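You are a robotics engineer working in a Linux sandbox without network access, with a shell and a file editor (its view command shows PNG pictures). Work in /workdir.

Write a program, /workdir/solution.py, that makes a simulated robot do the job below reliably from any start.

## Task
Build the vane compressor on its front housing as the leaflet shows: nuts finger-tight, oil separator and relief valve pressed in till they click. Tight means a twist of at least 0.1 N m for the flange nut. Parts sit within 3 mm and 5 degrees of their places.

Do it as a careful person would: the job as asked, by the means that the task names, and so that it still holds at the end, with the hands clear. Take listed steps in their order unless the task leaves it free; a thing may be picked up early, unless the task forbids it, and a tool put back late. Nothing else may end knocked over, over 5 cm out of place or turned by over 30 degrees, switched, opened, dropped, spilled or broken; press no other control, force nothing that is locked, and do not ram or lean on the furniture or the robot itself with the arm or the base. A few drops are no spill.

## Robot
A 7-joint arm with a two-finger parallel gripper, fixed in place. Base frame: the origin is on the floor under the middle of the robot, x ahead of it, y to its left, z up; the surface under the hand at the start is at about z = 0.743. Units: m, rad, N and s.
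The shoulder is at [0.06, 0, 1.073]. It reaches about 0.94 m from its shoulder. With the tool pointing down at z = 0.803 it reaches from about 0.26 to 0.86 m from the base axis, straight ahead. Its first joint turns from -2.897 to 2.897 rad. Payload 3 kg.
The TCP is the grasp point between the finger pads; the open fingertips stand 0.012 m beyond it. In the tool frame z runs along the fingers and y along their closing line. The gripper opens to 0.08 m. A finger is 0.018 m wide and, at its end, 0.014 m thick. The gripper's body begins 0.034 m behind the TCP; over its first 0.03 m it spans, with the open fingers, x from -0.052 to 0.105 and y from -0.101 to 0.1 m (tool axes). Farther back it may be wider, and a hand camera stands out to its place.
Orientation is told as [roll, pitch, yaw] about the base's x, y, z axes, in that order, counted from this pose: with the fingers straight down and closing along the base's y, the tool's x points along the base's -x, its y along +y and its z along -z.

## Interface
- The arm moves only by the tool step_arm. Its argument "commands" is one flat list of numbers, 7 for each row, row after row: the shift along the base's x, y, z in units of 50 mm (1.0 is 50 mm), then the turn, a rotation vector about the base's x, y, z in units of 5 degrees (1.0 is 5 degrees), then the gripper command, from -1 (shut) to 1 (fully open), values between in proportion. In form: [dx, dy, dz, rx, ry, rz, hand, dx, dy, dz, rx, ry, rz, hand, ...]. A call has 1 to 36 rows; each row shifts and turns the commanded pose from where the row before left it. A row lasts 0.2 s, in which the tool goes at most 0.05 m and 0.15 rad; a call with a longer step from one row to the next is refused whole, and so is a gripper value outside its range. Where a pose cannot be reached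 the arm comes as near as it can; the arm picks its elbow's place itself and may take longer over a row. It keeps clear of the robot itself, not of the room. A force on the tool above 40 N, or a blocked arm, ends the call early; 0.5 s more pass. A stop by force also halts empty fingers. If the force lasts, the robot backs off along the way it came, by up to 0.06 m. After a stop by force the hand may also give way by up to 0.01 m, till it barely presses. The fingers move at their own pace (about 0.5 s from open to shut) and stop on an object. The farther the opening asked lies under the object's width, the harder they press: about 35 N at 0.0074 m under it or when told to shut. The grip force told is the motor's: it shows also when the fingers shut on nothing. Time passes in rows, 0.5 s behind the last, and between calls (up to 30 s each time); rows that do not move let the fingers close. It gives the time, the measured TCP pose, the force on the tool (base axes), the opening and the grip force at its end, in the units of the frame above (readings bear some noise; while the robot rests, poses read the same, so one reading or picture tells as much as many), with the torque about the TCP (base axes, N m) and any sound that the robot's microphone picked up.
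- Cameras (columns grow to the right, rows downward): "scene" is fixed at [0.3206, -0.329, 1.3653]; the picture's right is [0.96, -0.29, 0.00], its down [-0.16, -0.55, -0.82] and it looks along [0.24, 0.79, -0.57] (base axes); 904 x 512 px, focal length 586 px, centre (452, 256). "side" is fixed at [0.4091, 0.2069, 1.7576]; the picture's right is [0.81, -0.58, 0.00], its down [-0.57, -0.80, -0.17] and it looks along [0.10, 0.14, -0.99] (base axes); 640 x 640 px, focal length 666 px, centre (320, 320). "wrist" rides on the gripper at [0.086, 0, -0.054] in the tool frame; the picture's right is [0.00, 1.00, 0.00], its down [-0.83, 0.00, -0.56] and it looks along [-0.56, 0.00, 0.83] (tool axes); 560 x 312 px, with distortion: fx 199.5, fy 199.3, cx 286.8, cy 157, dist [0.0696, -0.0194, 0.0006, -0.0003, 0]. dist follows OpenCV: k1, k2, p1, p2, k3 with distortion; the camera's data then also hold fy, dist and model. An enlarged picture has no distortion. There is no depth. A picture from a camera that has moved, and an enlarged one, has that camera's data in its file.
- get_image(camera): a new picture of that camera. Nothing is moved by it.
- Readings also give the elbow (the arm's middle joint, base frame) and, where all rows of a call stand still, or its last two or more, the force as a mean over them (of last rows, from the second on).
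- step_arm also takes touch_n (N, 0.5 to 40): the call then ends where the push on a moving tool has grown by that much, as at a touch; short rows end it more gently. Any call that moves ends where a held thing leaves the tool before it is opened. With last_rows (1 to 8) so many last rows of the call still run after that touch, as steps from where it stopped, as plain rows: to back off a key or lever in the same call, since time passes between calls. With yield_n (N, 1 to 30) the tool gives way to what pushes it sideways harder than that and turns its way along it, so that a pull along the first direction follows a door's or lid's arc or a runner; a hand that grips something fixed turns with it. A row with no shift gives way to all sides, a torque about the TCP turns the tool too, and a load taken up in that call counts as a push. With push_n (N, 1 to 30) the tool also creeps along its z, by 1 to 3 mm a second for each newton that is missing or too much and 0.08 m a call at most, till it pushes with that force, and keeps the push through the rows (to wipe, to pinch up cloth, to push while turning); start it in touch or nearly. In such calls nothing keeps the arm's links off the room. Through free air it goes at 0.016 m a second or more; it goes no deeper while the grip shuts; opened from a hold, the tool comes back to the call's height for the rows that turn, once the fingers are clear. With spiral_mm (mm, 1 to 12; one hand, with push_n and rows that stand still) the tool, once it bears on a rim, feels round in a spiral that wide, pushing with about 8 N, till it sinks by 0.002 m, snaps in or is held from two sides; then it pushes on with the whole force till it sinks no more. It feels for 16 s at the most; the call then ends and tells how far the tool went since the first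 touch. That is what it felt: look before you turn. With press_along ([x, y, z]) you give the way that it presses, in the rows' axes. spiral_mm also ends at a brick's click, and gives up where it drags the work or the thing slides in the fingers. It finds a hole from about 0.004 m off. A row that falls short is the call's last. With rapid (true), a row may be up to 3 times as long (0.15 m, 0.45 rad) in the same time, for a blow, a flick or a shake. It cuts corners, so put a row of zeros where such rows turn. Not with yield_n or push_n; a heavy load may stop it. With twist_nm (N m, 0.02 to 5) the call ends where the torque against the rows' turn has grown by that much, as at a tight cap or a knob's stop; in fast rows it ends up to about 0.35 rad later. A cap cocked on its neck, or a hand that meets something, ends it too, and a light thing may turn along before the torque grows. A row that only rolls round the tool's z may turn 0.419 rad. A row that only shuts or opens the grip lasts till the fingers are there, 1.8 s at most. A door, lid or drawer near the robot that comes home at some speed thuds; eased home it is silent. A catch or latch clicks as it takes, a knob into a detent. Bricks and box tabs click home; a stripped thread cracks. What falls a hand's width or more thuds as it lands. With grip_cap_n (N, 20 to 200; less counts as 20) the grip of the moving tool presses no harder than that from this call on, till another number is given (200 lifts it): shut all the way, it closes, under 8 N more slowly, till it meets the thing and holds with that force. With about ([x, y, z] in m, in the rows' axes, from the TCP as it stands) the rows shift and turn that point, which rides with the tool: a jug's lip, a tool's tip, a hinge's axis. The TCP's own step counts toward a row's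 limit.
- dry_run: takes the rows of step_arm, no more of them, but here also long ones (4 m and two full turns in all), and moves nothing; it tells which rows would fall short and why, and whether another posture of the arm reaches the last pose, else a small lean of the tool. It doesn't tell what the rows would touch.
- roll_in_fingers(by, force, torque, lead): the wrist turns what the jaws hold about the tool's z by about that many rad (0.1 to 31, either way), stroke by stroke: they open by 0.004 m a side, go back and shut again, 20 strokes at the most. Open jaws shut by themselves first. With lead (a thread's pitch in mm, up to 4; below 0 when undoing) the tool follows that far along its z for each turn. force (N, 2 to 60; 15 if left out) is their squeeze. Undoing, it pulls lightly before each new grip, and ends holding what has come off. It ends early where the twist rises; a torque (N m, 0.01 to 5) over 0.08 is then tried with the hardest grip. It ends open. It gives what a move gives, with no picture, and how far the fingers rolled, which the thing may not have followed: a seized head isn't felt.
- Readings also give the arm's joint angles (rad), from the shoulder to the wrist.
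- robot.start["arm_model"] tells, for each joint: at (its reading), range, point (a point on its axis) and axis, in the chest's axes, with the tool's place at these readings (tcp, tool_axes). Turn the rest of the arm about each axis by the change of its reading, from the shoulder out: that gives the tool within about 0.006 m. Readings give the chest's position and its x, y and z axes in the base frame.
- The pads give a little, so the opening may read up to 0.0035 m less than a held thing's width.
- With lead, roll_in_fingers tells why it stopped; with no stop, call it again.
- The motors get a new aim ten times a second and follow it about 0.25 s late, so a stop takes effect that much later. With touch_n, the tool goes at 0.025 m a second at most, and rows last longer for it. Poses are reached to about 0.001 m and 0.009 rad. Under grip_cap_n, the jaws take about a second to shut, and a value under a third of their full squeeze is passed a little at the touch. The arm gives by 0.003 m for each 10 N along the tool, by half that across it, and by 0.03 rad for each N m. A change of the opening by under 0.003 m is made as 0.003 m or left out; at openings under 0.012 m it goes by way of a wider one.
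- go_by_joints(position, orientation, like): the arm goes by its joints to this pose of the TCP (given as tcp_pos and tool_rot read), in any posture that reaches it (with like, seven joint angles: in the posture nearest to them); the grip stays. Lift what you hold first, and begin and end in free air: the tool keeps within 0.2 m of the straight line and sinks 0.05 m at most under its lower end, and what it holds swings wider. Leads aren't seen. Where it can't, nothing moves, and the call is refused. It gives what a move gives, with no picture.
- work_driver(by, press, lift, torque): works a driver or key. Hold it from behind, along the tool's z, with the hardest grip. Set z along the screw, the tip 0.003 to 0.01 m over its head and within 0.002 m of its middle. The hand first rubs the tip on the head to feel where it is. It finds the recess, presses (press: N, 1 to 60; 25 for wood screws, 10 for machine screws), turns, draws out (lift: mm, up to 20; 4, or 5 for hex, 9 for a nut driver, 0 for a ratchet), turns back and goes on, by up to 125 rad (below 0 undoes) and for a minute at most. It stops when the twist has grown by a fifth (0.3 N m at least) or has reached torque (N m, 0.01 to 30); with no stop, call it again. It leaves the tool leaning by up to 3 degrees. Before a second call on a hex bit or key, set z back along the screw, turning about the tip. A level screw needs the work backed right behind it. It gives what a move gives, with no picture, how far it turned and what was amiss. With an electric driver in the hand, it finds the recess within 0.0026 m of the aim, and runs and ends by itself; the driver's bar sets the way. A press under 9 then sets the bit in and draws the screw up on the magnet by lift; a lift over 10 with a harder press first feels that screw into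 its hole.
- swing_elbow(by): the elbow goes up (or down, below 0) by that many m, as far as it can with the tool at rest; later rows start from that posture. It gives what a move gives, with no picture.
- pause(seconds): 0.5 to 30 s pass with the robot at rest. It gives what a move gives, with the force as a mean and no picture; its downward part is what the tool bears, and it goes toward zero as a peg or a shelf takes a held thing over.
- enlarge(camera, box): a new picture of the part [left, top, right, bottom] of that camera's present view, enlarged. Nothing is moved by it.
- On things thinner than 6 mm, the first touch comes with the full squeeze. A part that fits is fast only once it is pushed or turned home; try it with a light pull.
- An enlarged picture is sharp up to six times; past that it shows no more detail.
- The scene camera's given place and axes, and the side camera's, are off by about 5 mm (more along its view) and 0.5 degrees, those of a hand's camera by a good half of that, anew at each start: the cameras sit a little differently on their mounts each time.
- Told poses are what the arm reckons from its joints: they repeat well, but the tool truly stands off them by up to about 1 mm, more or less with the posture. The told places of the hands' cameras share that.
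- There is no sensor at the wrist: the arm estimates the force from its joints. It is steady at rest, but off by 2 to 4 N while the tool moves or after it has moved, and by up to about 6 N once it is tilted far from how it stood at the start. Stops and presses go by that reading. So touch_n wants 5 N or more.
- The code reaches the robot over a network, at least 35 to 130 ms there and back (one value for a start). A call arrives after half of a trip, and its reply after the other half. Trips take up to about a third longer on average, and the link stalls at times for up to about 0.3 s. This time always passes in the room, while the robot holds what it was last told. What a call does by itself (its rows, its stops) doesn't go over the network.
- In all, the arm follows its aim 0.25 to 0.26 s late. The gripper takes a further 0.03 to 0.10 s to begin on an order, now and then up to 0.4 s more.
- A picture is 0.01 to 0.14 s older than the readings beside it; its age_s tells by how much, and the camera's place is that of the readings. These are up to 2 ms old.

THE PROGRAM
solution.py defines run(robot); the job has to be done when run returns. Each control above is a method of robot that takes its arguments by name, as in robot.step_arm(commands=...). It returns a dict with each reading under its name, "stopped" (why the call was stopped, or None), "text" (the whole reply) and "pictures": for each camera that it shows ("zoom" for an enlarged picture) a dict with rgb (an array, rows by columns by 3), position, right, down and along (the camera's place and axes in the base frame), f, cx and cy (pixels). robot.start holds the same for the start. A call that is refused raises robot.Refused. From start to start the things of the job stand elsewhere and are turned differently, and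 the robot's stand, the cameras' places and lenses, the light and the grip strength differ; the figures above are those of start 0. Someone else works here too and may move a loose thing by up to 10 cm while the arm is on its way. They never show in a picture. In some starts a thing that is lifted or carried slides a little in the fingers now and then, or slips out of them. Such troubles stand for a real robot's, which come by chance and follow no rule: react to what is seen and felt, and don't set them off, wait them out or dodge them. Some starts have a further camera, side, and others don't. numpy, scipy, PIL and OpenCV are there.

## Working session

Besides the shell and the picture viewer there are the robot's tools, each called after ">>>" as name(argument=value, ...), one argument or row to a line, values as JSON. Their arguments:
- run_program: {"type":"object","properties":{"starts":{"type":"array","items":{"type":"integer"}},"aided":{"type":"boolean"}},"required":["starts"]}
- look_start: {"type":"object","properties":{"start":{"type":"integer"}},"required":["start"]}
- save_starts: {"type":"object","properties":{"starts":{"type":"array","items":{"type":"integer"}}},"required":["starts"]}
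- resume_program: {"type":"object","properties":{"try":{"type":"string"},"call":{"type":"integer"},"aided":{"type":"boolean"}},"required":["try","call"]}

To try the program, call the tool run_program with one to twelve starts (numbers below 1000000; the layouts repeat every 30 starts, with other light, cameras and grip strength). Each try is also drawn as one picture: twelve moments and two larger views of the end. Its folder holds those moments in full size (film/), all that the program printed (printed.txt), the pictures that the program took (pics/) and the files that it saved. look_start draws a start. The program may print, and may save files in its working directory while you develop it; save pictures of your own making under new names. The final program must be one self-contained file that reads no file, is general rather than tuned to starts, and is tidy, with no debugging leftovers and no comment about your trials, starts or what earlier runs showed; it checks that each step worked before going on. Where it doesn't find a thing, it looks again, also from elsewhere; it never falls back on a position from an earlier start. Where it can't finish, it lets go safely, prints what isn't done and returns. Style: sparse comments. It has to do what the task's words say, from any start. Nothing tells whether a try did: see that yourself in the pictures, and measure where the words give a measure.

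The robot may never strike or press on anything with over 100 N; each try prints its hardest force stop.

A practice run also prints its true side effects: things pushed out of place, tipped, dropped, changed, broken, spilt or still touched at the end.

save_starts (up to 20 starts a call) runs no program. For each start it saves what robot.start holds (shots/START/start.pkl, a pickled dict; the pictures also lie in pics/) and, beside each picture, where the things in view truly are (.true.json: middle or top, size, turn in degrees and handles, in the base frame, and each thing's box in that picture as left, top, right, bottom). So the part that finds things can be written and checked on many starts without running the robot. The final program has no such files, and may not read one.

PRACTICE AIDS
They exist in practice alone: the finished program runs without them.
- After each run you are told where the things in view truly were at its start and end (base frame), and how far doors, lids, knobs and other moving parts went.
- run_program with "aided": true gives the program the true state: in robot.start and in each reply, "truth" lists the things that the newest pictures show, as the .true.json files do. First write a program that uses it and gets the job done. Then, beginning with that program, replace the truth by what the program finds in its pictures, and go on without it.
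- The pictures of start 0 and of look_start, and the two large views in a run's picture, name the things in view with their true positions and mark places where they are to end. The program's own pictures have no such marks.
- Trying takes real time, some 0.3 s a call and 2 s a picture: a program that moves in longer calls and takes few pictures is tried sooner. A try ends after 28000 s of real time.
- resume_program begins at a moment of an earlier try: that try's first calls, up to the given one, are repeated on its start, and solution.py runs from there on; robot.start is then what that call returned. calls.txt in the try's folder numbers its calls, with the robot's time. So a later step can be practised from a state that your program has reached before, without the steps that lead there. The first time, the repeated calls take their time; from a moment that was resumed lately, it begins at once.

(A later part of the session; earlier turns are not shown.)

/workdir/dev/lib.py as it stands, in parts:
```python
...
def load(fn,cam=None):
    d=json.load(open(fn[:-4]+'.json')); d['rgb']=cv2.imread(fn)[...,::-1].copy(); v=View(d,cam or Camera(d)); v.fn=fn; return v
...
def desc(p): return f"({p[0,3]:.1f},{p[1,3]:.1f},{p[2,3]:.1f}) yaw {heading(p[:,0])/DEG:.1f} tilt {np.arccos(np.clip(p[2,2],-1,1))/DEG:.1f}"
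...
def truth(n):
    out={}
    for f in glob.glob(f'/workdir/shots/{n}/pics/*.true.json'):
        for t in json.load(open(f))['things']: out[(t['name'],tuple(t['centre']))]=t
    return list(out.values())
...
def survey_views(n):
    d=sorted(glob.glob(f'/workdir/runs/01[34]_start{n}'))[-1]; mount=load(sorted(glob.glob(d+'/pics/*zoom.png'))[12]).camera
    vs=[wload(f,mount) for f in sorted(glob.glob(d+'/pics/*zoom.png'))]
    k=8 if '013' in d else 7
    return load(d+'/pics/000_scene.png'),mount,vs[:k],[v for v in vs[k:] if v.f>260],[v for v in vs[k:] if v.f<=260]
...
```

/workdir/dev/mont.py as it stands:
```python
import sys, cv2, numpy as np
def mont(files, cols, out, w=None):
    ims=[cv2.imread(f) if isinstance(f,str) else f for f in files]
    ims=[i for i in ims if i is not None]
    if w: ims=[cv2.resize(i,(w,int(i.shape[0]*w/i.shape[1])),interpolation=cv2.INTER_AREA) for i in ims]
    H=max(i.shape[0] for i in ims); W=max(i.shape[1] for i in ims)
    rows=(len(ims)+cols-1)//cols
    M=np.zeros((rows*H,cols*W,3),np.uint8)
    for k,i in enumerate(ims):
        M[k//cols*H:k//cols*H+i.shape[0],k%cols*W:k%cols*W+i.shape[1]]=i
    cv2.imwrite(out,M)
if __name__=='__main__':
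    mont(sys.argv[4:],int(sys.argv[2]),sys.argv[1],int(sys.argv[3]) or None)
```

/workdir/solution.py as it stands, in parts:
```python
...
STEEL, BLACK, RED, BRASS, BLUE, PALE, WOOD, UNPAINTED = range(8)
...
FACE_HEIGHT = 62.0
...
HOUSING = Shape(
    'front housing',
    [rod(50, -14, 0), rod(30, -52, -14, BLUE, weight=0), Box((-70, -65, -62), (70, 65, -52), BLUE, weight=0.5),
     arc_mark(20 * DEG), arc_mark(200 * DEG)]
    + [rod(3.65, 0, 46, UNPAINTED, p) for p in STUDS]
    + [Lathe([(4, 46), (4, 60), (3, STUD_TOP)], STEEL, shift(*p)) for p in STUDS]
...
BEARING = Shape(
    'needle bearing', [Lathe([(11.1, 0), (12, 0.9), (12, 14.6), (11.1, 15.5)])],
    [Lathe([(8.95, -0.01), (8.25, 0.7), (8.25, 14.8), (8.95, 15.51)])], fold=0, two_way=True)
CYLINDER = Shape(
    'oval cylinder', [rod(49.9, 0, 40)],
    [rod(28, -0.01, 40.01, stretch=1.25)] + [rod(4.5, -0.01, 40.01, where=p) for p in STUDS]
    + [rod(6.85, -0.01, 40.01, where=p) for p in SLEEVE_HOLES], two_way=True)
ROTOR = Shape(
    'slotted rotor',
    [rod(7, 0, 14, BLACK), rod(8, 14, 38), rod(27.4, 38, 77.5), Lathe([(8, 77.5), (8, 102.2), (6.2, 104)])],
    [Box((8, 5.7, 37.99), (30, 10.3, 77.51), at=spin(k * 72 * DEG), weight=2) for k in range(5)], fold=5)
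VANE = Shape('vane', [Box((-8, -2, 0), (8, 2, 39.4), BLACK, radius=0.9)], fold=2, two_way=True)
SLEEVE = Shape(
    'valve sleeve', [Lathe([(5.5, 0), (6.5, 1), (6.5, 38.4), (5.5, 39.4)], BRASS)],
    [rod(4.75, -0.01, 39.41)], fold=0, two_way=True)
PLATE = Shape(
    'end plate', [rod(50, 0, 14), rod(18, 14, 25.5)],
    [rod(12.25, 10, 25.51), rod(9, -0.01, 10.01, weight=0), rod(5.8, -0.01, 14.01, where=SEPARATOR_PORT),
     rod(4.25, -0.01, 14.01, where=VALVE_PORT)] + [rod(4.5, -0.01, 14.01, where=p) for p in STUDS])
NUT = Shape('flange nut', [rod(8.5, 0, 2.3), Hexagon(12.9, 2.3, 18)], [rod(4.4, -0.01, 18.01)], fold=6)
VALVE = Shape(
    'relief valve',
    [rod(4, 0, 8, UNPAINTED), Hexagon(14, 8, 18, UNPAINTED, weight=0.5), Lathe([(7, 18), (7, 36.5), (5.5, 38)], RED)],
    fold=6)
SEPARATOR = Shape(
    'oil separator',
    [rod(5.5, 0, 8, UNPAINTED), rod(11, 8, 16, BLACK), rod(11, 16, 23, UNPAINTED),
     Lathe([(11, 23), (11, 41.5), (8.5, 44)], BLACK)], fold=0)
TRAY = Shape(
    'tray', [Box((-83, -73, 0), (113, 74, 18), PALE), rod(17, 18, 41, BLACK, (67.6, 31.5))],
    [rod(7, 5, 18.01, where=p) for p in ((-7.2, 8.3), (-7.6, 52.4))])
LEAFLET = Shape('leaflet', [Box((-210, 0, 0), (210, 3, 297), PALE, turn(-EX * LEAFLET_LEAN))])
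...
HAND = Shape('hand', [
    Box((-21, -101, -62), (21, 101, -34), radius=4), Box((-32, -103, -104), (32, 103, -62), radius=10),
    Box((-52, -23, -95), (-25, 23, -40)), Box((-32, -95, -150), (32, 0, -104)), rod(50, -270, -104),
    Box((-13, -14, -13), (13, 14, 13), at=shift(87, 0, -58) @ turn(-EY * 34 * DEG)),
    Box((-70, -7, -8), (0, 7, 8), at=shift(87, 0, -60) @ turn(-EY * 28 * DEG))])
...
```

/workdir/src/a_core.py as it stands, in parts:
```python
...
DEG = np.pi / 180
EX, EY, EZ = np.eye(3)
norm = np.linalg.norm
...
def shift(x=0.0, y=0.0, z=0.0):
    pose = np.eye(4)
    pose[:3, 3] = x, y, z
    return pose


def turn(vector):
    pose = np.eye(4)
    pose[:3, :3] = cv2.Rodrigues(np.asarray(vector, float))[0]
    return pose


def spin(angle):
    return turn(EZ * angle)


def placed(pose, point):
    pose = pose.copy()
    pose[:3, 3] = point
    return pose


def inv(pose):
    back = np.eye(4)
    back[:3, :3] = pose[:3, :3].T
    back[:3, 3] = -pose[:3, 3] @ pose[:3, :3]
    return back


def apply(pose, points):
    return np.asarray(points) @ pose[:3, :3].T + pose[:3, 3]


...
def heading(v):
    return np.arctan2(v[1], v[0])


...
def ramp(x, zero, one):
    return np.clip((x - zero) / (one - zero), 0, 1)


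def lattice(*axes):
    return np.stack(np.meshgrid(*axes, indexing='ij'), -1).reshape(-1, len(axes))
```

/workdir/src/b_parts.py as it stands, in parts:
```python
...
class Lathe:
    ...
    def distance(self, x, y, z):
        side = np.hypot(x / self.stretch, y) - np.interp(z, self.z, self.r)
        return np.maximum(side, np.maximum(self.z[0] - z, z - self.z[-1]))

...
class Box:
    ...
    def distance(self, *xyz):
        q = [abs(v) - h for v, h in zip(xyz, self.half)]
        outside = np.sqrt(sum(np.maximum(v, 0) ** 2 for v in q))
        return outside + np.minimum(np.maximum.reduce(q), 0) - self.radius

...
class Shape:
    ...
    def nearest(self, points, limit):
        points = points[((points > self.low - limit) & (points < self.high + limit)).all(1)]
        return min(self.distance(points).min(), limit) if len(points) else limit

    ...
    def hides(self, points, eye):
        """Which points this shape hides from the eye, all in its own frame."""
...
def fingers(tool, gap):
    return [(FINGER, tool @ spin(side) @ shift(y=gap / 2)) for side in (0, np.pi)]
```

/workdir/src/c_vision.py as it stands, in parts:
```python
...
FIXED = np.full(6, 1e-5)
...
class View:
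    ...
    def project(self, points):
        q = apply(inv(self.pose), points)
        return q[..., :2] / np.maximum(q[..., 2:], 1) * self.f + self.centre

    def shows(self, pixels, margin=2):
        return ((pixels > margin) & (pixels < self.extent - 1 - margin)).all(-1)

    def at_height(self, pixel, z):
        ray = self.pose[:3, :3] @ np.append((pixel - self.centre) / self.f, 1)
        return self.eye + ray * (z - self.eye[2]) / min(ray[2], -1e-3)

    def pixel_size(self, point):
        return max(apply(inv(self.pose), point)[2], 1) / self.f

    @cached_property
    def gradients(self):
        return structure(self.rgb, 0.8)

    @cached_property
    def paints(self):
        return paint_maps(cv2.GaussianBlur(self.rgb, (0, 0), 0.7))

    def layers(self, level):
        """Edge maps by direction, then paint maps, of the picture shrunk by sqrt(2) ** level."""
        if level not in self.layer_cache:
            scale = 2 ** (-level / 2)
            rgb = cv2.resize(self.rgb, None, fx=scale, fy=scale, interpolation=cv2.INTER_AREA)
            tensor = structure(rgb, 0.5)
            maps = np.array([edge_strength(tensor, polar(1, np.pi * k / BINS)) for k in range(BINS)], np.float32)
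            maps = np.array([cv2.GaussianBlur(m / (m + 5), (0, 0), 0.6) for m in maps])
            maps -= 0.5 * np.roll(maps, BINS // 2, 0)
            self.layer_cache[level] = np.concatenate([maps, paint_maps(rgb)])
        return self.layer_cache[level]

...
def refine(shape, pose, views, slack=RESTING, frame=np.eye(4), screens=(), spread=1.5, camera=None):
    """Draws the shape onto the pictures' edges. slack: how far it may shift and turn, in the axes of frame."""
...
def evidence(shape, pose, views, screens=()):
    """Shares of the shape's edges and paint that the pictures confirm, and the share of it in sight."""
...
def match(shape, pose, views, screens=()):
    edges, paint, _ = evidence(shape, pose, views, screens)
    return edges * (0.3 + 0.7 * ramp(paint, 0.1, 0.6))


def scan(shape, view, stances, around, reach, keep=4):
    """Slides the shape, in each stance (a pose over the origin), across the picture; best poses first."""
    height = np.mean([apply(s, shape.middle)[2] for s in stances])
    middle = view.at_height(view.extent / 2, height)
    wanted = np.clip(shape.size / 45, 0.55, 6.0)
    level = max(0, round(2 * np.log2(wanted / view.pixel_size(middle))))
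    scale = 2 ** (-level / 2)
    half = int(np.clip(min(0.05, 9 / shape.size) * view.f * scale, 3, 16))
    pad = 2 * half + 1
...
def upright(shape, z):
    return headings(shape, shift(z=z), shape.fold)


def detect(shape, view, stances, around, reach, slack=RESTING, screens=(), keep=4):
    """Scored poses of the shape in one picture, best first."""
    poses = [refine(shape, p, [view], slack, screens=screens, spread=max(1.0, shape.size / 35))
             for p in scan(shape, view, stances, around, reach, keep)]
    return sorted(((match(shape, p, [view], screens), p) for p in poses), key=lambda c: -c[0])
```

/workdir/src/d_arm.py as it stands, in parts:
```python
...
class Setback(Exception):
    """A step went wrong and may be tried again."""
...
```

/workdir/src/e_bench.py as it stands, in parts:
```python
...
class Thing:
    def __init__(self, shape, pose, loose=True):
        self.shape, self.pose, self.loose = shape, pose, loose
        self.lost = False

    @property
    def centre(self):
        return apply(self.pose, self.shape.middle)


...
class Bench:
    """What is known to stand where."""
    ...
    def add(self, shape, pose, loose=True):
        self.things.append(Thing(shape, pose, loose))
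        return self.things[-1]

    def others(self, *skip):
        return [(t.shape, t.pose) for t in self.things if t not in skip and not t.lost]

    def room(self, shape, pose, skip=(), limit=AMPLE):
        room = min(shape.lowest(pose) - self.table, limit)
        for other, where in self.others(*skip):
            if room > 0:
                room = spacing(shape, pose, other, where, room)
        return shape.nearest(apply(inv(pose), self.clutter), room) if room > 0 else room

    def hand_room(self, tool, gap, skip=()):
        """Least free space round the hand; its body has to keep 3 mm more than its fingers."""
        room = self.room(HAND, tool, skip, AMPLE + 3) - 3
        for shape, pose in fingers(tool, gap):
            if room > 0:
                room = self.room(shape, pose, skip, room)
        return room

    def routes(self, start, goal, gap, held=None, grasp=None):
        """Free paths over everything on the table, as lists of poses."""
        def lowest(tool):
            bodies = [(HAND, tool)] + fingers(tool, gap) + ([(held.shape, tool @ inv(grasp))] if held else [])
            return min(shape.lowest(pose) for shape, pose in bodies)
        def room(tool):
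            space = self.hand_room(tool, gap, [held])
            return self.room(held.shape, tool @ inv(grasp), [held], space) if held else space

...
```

View /tmp/m.png

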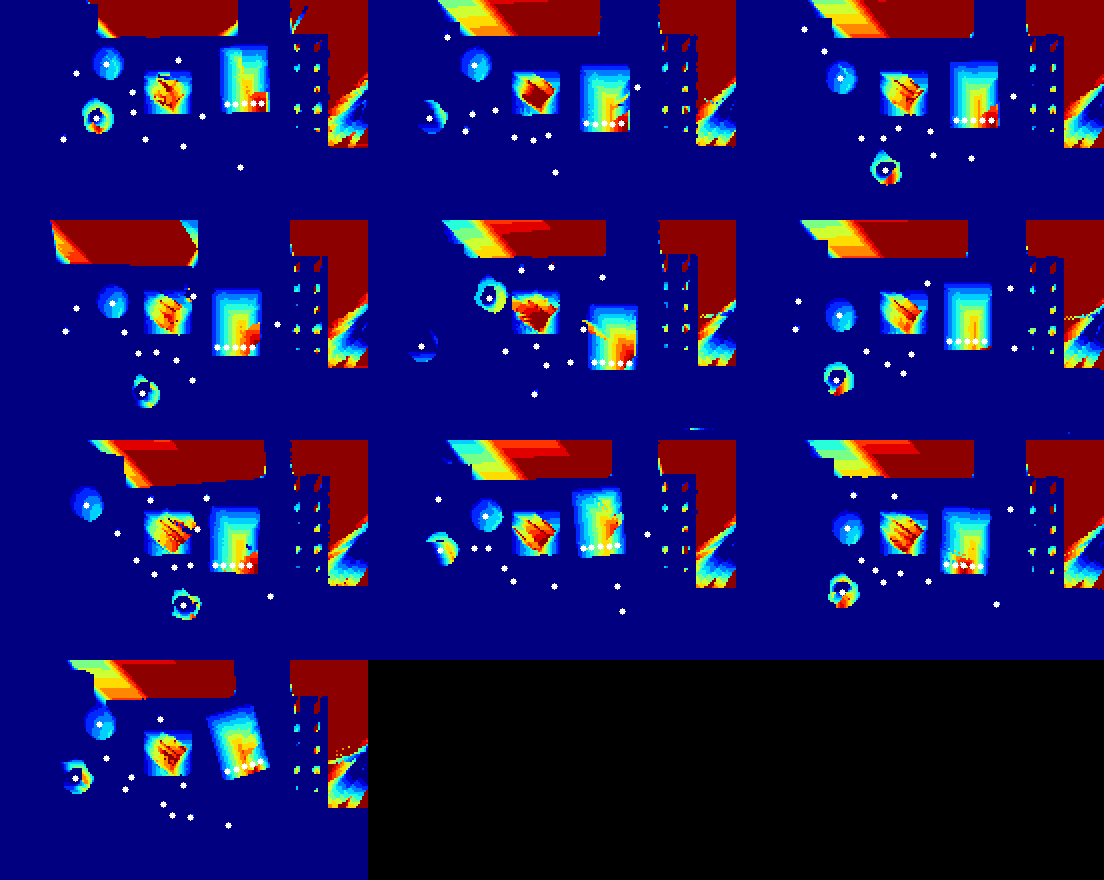

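```bash
cd /workdir && python3 - <<'E'
p='src/c_vision.py'; s=open(p).read()
s=s.replace('''    def layers(self, level):''','''    @cached_property
    def wood(self):
        size = int(self.f / 25) | 1
        return cv2.morphologyEx((self.paints[WOOD] > 0.5).astype(np.uint8), cv2.MORPH_OPEN, np.ones((size, size)))

    def layers(self, level):''')
s=s.replace('''def scan(shape, view, stances, around, reach, keep=4):''','''def bare_share(points, views):
    """For each point, the share of pictures that show the bare table there; a half where none shows it."""
    bare, seen = np.zeros((2, len(points)))
    for view in views:
        pixels = view.project(points)
        shown = view.shows(pixels)
        for shape, pose in view.screens:
            shown[shown] = ~shape.hides(apply(inv(pose), points[shown]), apply(inv(pose), view.eye))
        u, v = np.round(pixels[shown]).astype(int).T
        bare[shown] += view.wood[v, u]
        seen += shown
    return (bare + 0.1) / (seen + 0.2)


def scan(shape, view, stances, around, reach, keep=4):''')
open(p,'w').write(s)
p='src/e_bench.py'; s=open(p).read()
s=s.replace('''        self.shape, self.pose, self.loose = shape, pose, loose
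        self.lost = False
''','''        self.shape, self.pose, self.loose = shape, pose, loose
''')
s=s.replace('''        self.things.append(Thing(shape, pose, loose))
        return self.things[-1]

    def others(self, *skip):
        return [(t.shape, t.pose) for t in self.things if t not in skip and not t.lost]
''','''        self.things.append(Thing(shape, pose, loose))
        self.explain_clutter(self.things[-1])
        return self.things[-1]

    def explain_clutter(self, thing):
        feet = apply(inv(thing.pose), self.clutter * [1, 1, 0] + EZ * (self.table + 5))
        self.clutter = self.clutter[thing.shape.distance(feet) > 28]

    def loose(self, shape):
        return [t for t in self.things if t.shape is shape and t.loose]

    def others(self, *skip):
        return [(t.shape, t.pose) for t in self.things if t not in skip]
''')
s=s.replace('''        return shape.nearest(apply(inv(pose), self.clutter), room) if room > 0 else room
''','''        return room

    def clutter_room(self, tool, gap):
        bodies = [(HAND, tool)] + fingers(tool, gap)
        return min(shape.nearest(apply(inv(pose), self.clutter), 30) for shape, pose in bodies)
''')
open(p,'w').write(s)
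E
cat > src/f_survey.py <<'E'


# ---------------------------------------------------------------- survey

SCATTERED = {PLATE: 1, CYLINDER: 1, ROTOR: 1, BEARING: 2, NUT: 4, SLEEVE: 2}
RACKED = {VANE: [(-57, 26 * k, 5) for k in range(-2, 3)], VALVE: [(-7, -44, 10)], SEPARATOR: [(55, -43.5, 10)]}
SWEEP = [(x, y) for k, x in enumerate((-300, -110, 80, 270, 450)) for y in (-240, -80, 70)[::1 if k % 2 else -1]]
ON_SIDE, ON_HEAD = turn(EY * 90 * DEG), turn(EY * np.pi)
FALLEN = {
    BEARING: [(ON_SIDE, 2)], SLEEVE: [(ON_SIDE, 2)], VANE: [(turn(EX * 90 * DEG), 2), (ON_SIDE, 2)],
    NUT: [(turn(EY * 97 * DEG) @ spin(30 * DEG), 1), (ON_HEAD, 0)], VALVE: [(ON_SIDE @ spin(30 * DEG), 1), (ON_HEAD, 6)],
    SEPARATOR: [(ON_SIDE, 1), (ON_HEAD, 0)], ROTOR: [(ON_SIDE @ spin(k * 18 * DEG), 1) for k in range(4)]}
CLUTTER_HEIGHT = 105


def tilt(pose):
    return np.arccos(np.clip(pose[2, 2], -1, 1))


def level(pose):
    return placed(spin(heading(pose[:3, 0])), pose[:3, 3])


class Survey:
    """Finds things with the cameras and enters them in the bench."""

    def __init__(self, arm, bench):
        self.arm, self.bench = arm, bench
        self.housing = self.tray = None
        self.views = []

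    def on_table(self, x, y):
        return apply(self.housing.pose, [x, y, -FACE_HEIGHT])

    def enter_fixtures(self, scene):
        housing, table = self.housing.pose, self.bench.table
        screens = self.bench.others()

        def best(shape, candidates, strip):
            scored = []
            for _, pose in candidates[:4]:
                for spread in (10, 3):
                    pose = refine(shape, pose, self.views, screens=screens, spread=spread)
                covered = 1 - bare_share(apply(pose, strip), self.views).mean()
                scored.append((match(shape, pose, self.views, screens) * covered ** 2, pose))
                if scored[-1][0] > 0.55:
                    break
            return max(scored, key=lambda c: c[0], default=(0, None))

        facing = [shift(z=table) @ spin(heading(housing[:3, 0]) + a * DEG) for a in range(-12, 13, 2)]
        found = []
        for shape, stances, around, reach, strip in [
                (LEAFLET, facing, self.on_table(0, 230), 250, lattice(np.arange(-200, 201, 10), [12], [0])),
                (TRAY, upright(TRAY, table), housing[:3, 3], 450, lattice(*[np.arange(-65, 66, 13)] * 2, [0]))]:
            for view in [scene] + self.views[1::2]:
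                score, pose = best(shape, detect(shape, view, stances, around, reach, keep=6), strip)
                note(shape.name, round(score, 2), pose is not None and desc(inv(housing) @ pose))  #DBG
                if score > 0.35:
                    found.append(self.bench.add(shape, pose, False))
                    break
            else:
                raise Setback(f'the {shape.name} is not in sight')
        self.tray = found[1]

    def enter_parts(self, candidates, views, counts):
        """Enters the best-confirmed of the (shape, pose) candidates, large parts first."""
        counts, entered = dict(counts), []
        for large in (True, False):
            scored = []
            for shape, pose in candidates:
                if (shape.size > 60) == large and self.bench.room(shape, shift(z=3) @ pose) > 0:
                    screens = self.bench.others()
                    showing = [v for v in views if v.shows(v.project(apply(pose, shape.middle)), 10)]
                    pose = refine(shape, pose, showing, screens=screens, spread=1)
                    in_sight = max([evidence(shape, pose, [v], screens)[2] for v in showing], default=0)
                    scored.append((match(shape, pose, showing, screens) * ramp(in_sight, 0.2, 0.6), shape, pose))
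            for score, shape, pose in sorted(scored, key=lambda c: -c[0]):
                if score > 0.3 and self.bench.room(shape, shift(z=3) @ pose) > 0: note('   ', shape.name, round(score, 2), desc(inv(self.housing.pose) @ pose), counts[shape])  #DBG
                if score > 0.4 and counts[shape] and self.bench.room(shape, shift(z=3) @ pose) > 0:
                    counts[shape] -= 1
                    entered.append(self.bench.add(shape, pose))
        return entered

    def enter_clutter(self):
        ground = apply(self.housing.pose, lattice(np.arange(-500, 560, 7), np.arange(-400, 200, 7), [6 - FACE_HEIGHT]))
        feet = ground[bare_share(ground, self.views) < 0.3]
        self.bench.clutter = (feet[:, None] + np.linspace(0, CLUTTER_HEIGHT - 6, 6)[:, None] * EZ).reshape(-1, 3)
        for thing in self.bench.things:
            self.bench.explain_clutter(thing)
E
cat >> dev/lib.py <<'E'
def note(*a): print(*a,flush=True)
E
cat > dev/t9.py <<'E'
from lib import *
cal=pickle.load(open('/tmp/cal.pkl','rb')); ims=[]; out={}
import lib
for n in [int(a) for a in sys.argv[2:]]:
    sc,mount,c,near,wide=survey_views(n); mount.mount=cal[n][1]; H=cal[n][0]; T=H[2,3]-62; t=time.time()
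    sm=sc.camera; Hs=detect(HOUSING,sc,[placed(H,[0,0,H[2,3]])],H[:3,3],60)[0][1]; sc.told=shift(*(H-Hs)[:3,3])@sc.told
    refine(HOUSING,H,[sc],FIXED,camera=sm,spread=3)
    log=[]; lib.note=lambda *a: log.append(a)
    b=Bench(); b.table=T; s=Survey(None,b); s.housing=b.add(HOUSING,H,False); s.views=near+wide
    s.enter_fixtures(sc); t1=time.time()
    cand=[]
    for v in near:
        p=v.at_height(v.extent/2,T)
        for shape in SCATTERED: cand+=[(shape,q) for sco,q in detect(shape,v,upright(shape,T),p,150) if sco>.35]
    t2=time.time(); th=s.enter_parts(cand,near,SCATTERED); s.enter_clutter(); t3=time.time()
    tr=truth(n)
    print(n,'times',round(t1-t),round(t2-t1),round(t3-t2),len(cand),[(l[0],float(l[1])) for l in log if l[0]!='   '],' '.join(f"{l[1].split()[-1][:3]}{l[2]}{'' if l[4] else 'X'}" for l in log if l[0]=='   '))
    print('    err',len(th),np.array([min([norm(x.centre[:2]-np.array(q['centre'][:2])*1e3) for q in tr if q['name']==x.shape.name]+[99]) for x in th]).round(1))
    im=np.zeros((220,367,3),np.uint8)
    for q in apply(inv(H),b.clutter): cv2.circle(im,(int((q[0]+500)/3),int((280-q[1])/3)),1,(0,0,255),-1)
    for x in b.things:
        for q in apply(inv(H)@x.pose,x.shape.feelers): cv2.circle(im,(int((q[0]+500)/3),int((280-q[1])/3)),0,(255,255,255),-1)
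    ims.append(cv2.copyMakeBorder(im,1,1,1,1,0,value=(0,255,0)))
    pickle.dump(([(x.shape.name,x.pose,x.loose) for x in b.things],b.clutter,T),open(f'/tmp/bench{n}.pkl','wb'))
mont(ims,3,sys.argv[1])
E
cd dev; (python3 t9.py /tmp/a.png 0 1 2 3 5 > /tmp/a.txt & python3 t9.py /tmp/b.png 8 9 10 11 12 > /tmp/b.txt; wait); cat /tmp/a.txt /tmp/b.txt; python3 mont.py /tmp/m.png 1 0 /tmp/a.png /tmp/b.png
```

```text
0 times 6 58 2 56 [('leaflet', 0.53), ('tray', 0.69)] pla0.74 cyl0.66 rot0.63 nut0.63 nut0.62 sle0.6 nut0.59 bea0.59 bea0.58 sle0.56 nut0.56 nut0.42X nut0.36X nut0.36X bea0.31X
    err 11 [0.7 0.3 0.5 0.6 1.  1.  1.1 0.9 1.3 0.1 0.6]
1 times 4 44 2 51 [('leaflet', 0.55), ('tray', 0.67)] cyl0.81 pla0.68 rot0.65 bea0.61 sle0.6 bea0.56 nut0.56 sle0.54 nut0.54 nut0.53 nut0.49 sle0.37X nut0.33X nut0.32X
    err 11 [0.6 0.3 0.6 0.3 0.3 0.6 0.4 1.2 0.4 0.7 0.4]
2 times 3 48 2 49 [('leaflet', 0.56), ('tray', 0.72)] cyl0.77 pla0.7 rot0.63 bea0.6 bea0.57 nut0.54 nut0.53 nut0.52 sle0.52 sle0.51 nut0.48
    err 11 [0.9 0.4 0.4 0.6 0.7 0.5 0.3 0.3 0.7 0.4 0.7]
3 times 5 48 2 52 [('leaflet', 0.54), ('tray', 0.74)] cyl0.79 pla0.73 rot0.69 sle0.63 bea0.59 nut0.59 nut0.59 bea0.57 nut0.57 sle0.57 nut0.55
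    err 11 [0.3 1.  0.1 0.7 0.8 1.1 1.  0.8 0.3 0.4 0.6]
5 times 5 46 1 42 [('leaflet', 0.5), ('tray', 0.46)] pla0.73 cyl0.55 rot0.43 sle0.52 nut0.49 bea0.48 nut0.46 bea0.45 sle0.45 nut0.39 nut0.38 nut0.37 nut0.37 nut0.35 nut0.34 sle0.31X
    err 9 [1.2 1.1 2.  0.4 1.1 2.3 1.9 2.1 0.9]
8 times 6 62 2 55 [('leaflet', 0.54), ('tray', 0.52)] cyl0.56 pla0.46 rot0.45 bea0.57 nut0.47 sle0.46 bea0.43 nut0.42 sle0.39 nut0.37 nut0.37 sle0.36 nut0.36 nut0.35 nut0.35
    err 8 [1.2 1.3 1.2 1.  0.5 1.8 1.  1.9]
9 times 5 48 1 39 [('leaflet', 0.47), ('tray', 0.67)] pla0.7 rot0.68 cyl0.66 nut0.6 bea0.54 nut0.52 bea0.52 sle0.49 nut0.48 nut0.47 sle0.43
    err 11 [1.3 0.2 0.8 1.2 1.4 0.5 1.1 1.3 1.  0.8 1.8]
10 times 4 39 1 48 [('leaflet', 0.55), ('tray', 0.71)] cyl0.76 pla0.74 rot0.72 nut0.58 nut0.56 nut0.55 bea0.55 sle0.55 nut0.55 sle0.54 bea0.54 sle0.31X
    err 11 [0.5 0.4 0.4 0.3 0.7 0.8 0.7 0.4 0.2 0.5 0.1]
11 times 4 35 1 49 [('leaflet', 0.45), ('tray', 0.54)] cyl0.65 pla0.5 rot0.5 sle0.54 bea0.49 sle0.49 bea0.49 nut0.48 nut0.46 nut0.43 nut0.42
    err 11 [1.3 1.1 1.3 2.1 1.1 1.6 0.4 0.5 0.5 1.2 0.2]
12 times 3 38 2 54 [('leaflet', 0.55), ('tray', 0.7)] pla0.78 cyl0.74 rot0.66 nut0.62 nut0.59 sle0.58 nut0.57 sle0.57 bea0.56 bea0.56 nut0.52
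    err 11 [0.1 0.6 0.5 0.3 0.7 0.4 0.2 0.4 0.7 0.4 0.6]
```

View /tmp/m.png

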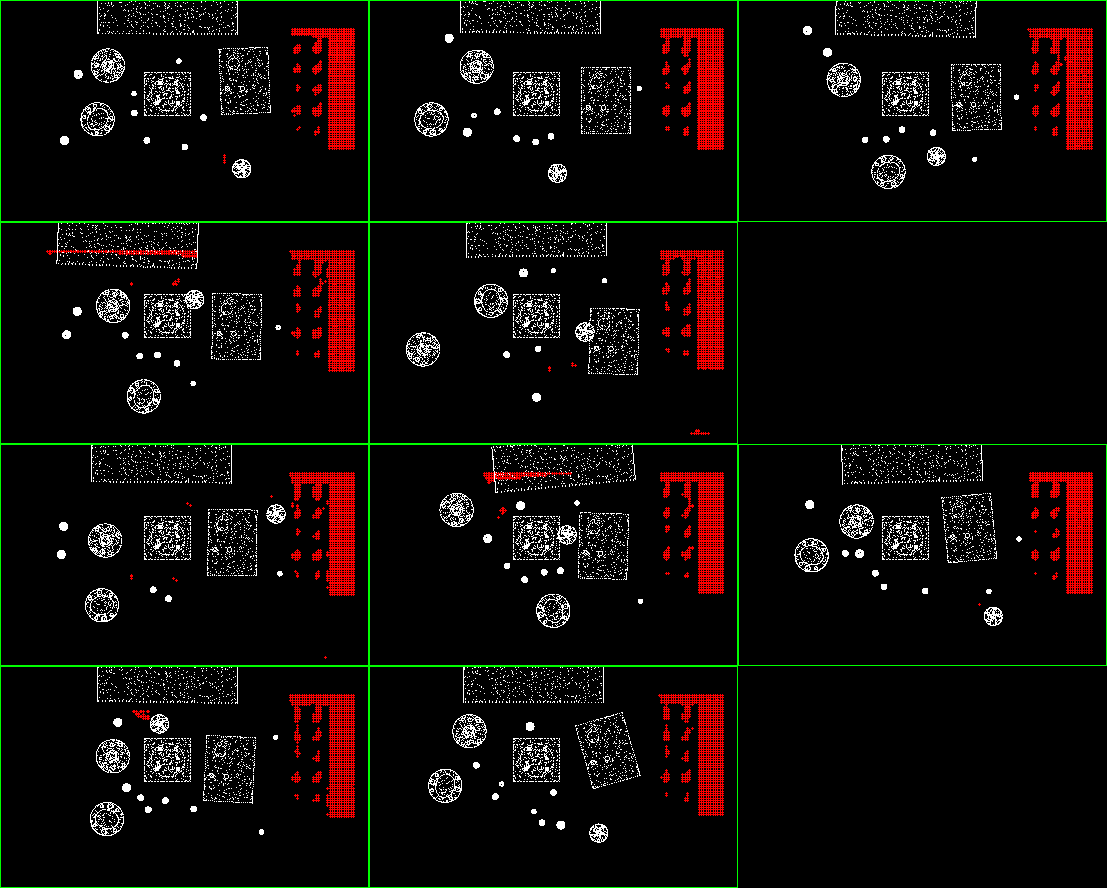

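```bash
cd /workdir/dev && python3 -m cProfile -s cumtime t9.py /tmp/a.png 1 | head -40 | cut -c1-150; grep -rh "dry" ../runs/*/printed.txt | head -5; grep -h -i "fall short\|would" ../runs/*/printed.txt | head -5 | cut -c1-600; cat ../runs/012_start0/printed.txt | grep -v '^$' | cut -c1-220 | head -30
```

```text
1 times 7 72 2 50 [('leaflet', 0.55), ('tray', 0.67)] cyl0.81 pla0.68 rot0.63 bea0.61 sle0.59 bea0.56 nut0.55 nut0.54 sle0.54 nut0.53 nut0.49 sle0.37X
    err 11 [0.6 0.3 0.6 0.3 0.3 0.6 0.3 0.4 1.2 0.7 0.4]
         61097850 function calls (61080587 primitive calls) in 82.197 seconds

   Ordered by: cumulative time

   ncalls  tottime  percall  cumtime  percall filename:lineno(function)
    385/1    0.003    0.000   82.197   82.197 {built-in method builtins.exec}
        1    0.016    0.016   82.197   82.197 t9.py:1(<module>)
       93    0.021    0.000   77.613    0.835 c_vision.py:275(detect)
       93    8.227    0.088   74.241    0.798 c_vision.py:214(scan)
   157095    3.589    0.000   29.758    0.000 c_vision.py:84(features)
   157095    1.245    0.000   20.971    0.000 b_parts.py:166(aspect)
   160774    1.730    0.000   19.515    0.000 c_vision.py:101(trace)
    20159    2.137    0.000   16.609    0.001 b_parts.py:153(hides)
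    16018    0.169    0.000   15.105    0.001 b_parts.py:114(distance)
    32045    0.309    0.000   14.583    0.000 b_parts.py:110(distances)
   168484    1.431    0.000    9.705    0.000 b_parts.py:188(outline)
  1432609    8.689    0.000    8.843    0.000 a_core.py:48(apply)
   479474    3.069    0.000    7.530    0.000 c_vision.py:45(project)
   181324    2.161    0.000    7.157    0.000 numeric.py:1556(cross)
    88426    5.030    0.000    7.028    0.000 b_parts.py:28(distance)
        1    0.000    0.000    6.775    6.775 f_survey.py:35(enter_fixtures)
   671616    1.886    0.000    6.176    0.000 a_core.py:15(unit)
      375    0.307    0.001    5.771    0.015 c_vision.py:148(refine)
  1020544    2.721    0.000    5.580    0.000 _linalg.py:2623(norm)
   657113    1.463    0.000    5.277    0.000 numeric.py:1482(moveaxis)
   951385    2.954    0.000    4.759    0.000 a_core.py:41(inv)
  1176583    4.443    0.000    4.443    0.000 {method 'reduce' of 'numpy.ufunc' objects}
   321984    1.886    0.000    4.362    0.000 c_vision.py:52(at_height)
   327866    2.464    0.000    3.407    0.000 _index_tricks_impl.py:344(__getitem__)
  1314291    2.034    0.000    3.200    0.000 numeric.py:1420(normalize_axis_tuple)
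   153696    2.703    0.000    2.703    0.000 {method 'take' of 'numpy.ndarray' objects}
  1255090    1.770    0.000    2.414    0.000 _twodim_base_impl.py:176(eye)
    88426    0.098    0.000    1.987    0.000 _function_base_impl.py:1527(interp)
     7080    0.714    0.000    1.896    0.000 c_vision.py:108(probe)
        1    0.002    0.002    1.848    1.848 f_survey.py:65(enter_parts)
    88426    1.826    0.000    1.826    0.000 {built-in method numpy._core._multiarray_umath.interp}
  1810638    1.784    0.000    1.784    0.000 c_vision.py:37(pose)
        2    0.000    0.000    1.766    0.883 f_survey.py:39(best)
{'stopped': None, 'text': 'would fall short: row 1 (row 1: the arm is stretched; short by 0.102 m and 0.0 rad; no clear posture reaches the last pose from here)', 'would fall short': 'row 1 (row 1: the arm is stretched; short by 0.102 m and 0.0 rad; no clear posture reaches the last pose from here)', 'pictures': {}}
#2  t=43.9 z=87.1 err [0.4 0.  0.1] [0. 0. 0.] F [0.3, 0.4, -2.2] [-0.23, -0.1, 0.0] gap 0.0 27.0 
#3 {'touch_n': 6} t=45.8 z=74.5 err [ 0.9 -0.3  2.5] [0. 0. 0.] F [0.6, -0.4, -1.4] [-0.03, -0.07, 0.01] gap 0.0 27.9 {'stopped in row 5': "the force on the tool changed by as much as was asked; the commanded pose now li
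#4 {'push_n': 30} t=48.4 z=74.5 err [0. 0. 0.] [0. 0. 0.] F [-11.2, -9.2, 30.2] [-0.27, 0.21, 0.02] gap 0.0 26.8 
#5 {'push_n': 30} t=50.0 z=74.5 err [0. 0. 0.] [0. 0. 0.] F [-11.1, -9.2, 30.2] [-0.27, 0.22, 0.02] gap 0.0 26.5 
#6  t=50.9 z=88.2 err [ -0.7   0.1 -16.3] [0. 0. 0.] F [1.2, -0.8, -2.0] [0.16, 0.01, -0.24] gap 0.0 27.3 
#9  t=52.4 z=203.5 err [ -0.5   0.2 -16.5] [0. 0. 0.] F [0.9, -1.0, -2.7] [0.11, -0.27, 0.03] gap 0.0 27.0 
#10  t=54.4 z=203.7 err [  0.2   0.  -16.3] [-0.004 -0.006  0.001] F [0.7, 0.1, -1.0] [0.04, -0.26, -0.09] gap 0.0341 0.0 
#11  t=56.0 z=50.2 err [ -0.3   0.2 -15.8] [-0.002 -0.005 -0.001] F [0.7, 0.6, -2.1] [-0.11, -0.09, -0.03] gap 0.0341 0.0 
#12  t=56.8 z=20.1 err [  0.1   0.3 -15.9] [-0.002 -0.005 -0.001] F [0.8, -0.2, -1.0] [-0.06, -0.07, -0.1] gap 0.0341 0.0 
#13 fine t=57.6 z=30.8 err [ 0.1  0.  -5.2] [-0.002 -0.005 -0.001] F [-0.7, 0.3, -3.0] [-0.08, -0.35, -0.11] gap 0.0341 0.1 
#14 fine t=58.5 z=34.7 err [ 0.2  0.  -1.3] [-0.002 -0.005 -0.001] F [-1.4, -0.3, -3.7] [-0.04, -0.34, -0.03] gap 0.0341 0.0 
#15 fine t=59.3 z=35.9 err [-1.   0.3 -0.1] [-0.002 -0.005 -0.001] F [-1.2, -0.3, -2.7] [-0.01, -0.38, -0.1] gap 0.0341 0.1 
#16 fine t=60.2 z=35.7 err [-0.1  0.  -0.3] [-0.002 -0.005 -0.001] F [-1.3, -0.6, -2.2] [-0.06, -0.41, -0.05] gap 0.0341 0.0 
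#17 grip t=61.2 z=35.5 err [-0.1 -0.1 -0.5] [-0.002 -0.004  0.001] F [-1.1, -0.9, -2.2] [-0.02, -0.31, -0.01] gap 0.0169 34.8 
#18  t=62.8 z=60.4 err [ 0.  -0.6 -0.6] [-0.    -0.002 -0.   ] F [-0.3, 0.9, -7.1] [-0.08, -0.4, -0.13] gap 0.0169 35.0 
#19  t=65.1 z=248.6 err [ 0.4  0.  -1.4] [-0.001 -0.002 -0.   ] F [2.5, 0.2, -6.3] [-0.02, 0.05, 0.03] gap 0.0169 34.6 
off [-0.0926499  42.434735   -0.66983675]
#20  t=67.7 z=226.8 err [ 0.5  0.2 -1.2] [-0.004 -0.003 -0.001] F [1.3, 1.4, -6.0] [-0.08, -0.1, -0.07] gap 0.0169 35.1 
#21  t=68.8 z=165.0 err [ 0.3  0.4 -1. ] [-0.002 -0.001  0.001] F [1.0, 0.8, -5.2] [-0.27, -0.11, -0.17] gap 0.0169 34.4 
#22 fine t=69.7 z=165.7 err [ 0.3  0.1 -0.3] [0.    0.    0.001] F [1.6, 0.6, -5.8] [-0.27, -0.02, -0.2] gap 0.0169 35.5 
#23 {'touch_n': 12} t=73.4 z=103.8 err [0.2 0.3 9.8] [ 0.004 -0.     0.001] F [0.6, 0.0, -3.8] [-0.1, 0.04, -0.14] gap 0.0169 35.1 {'stopped in row 15': "the force on the tool changed by as much as was asked; the command
#25 grip t=74.5 z=104.0 err [ 0.  -0.1  0.2] [-0.001 -0.001 -0.   ] F [0.9, 0.3, -0.8] [-0.09, 0.18, -0.15] gap 0.0257 0.1 
#26  t=75.6 z=163.4 err [-0.2 -0.9 -0.4] [-0.001 -0.001 -0.   ] F [0.9, -0.3, -0.9] [-0.06, 0.0, -0.02] gap 0.0257 0.1 
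#27  t=76.6 z=160.8 err [-0.1 -1.  -1.2] [-0.006  0.003 -0.001] F [1.5, -0.5, -3.2] [0.2, 0.09, 0.01] gap 0.0257 0.0 
  TRUTH oval cylinder [ 0.8 -0.1 20. ] -0.4 0 [ 0. 40.]
#30  t=77.9 z=219.7 err [-0.8 -1.2 -0.3] [-0.004  0.003 -0.   ] F [0.5, 1.8, -2.9] [-0.12, -0.02, 0.02] gap 0.0257 0.1 
#31  t=80.3 z=219.5 err [-0.8 -0.4 -0.5] [-0.002 -0.002 -0.004] F [2.0, 0.5, -2.9] [-0.14, 0.06, -0.05] gap 0.0359 0.1 
#32  t=81.5 z=128.6 err [-0.2 -0.4 -0.4] [-0.003  0.002 -0.002] F [0.6, 2.1, -1.3] [-0.2, -0.14, -0.05] gap 0.0359 0.0 
#33  t=82.4 z=98.4 err [-0.1 -0.5 -0.6] [-0.003  0.002 -0.001] F [1.7, 0.5, -2.2] [0.05, 0.05, 0.01] gap 0.0359 0.1 
#34 grip t=83.4 z=98.3 err [-0.4 -0.5 -0.7] [-0.003  0.002 -0.002] F [1.6, 0.3, -2.1] [0.15, 0.01, 0.01] gap 0.0156 34.6 
```

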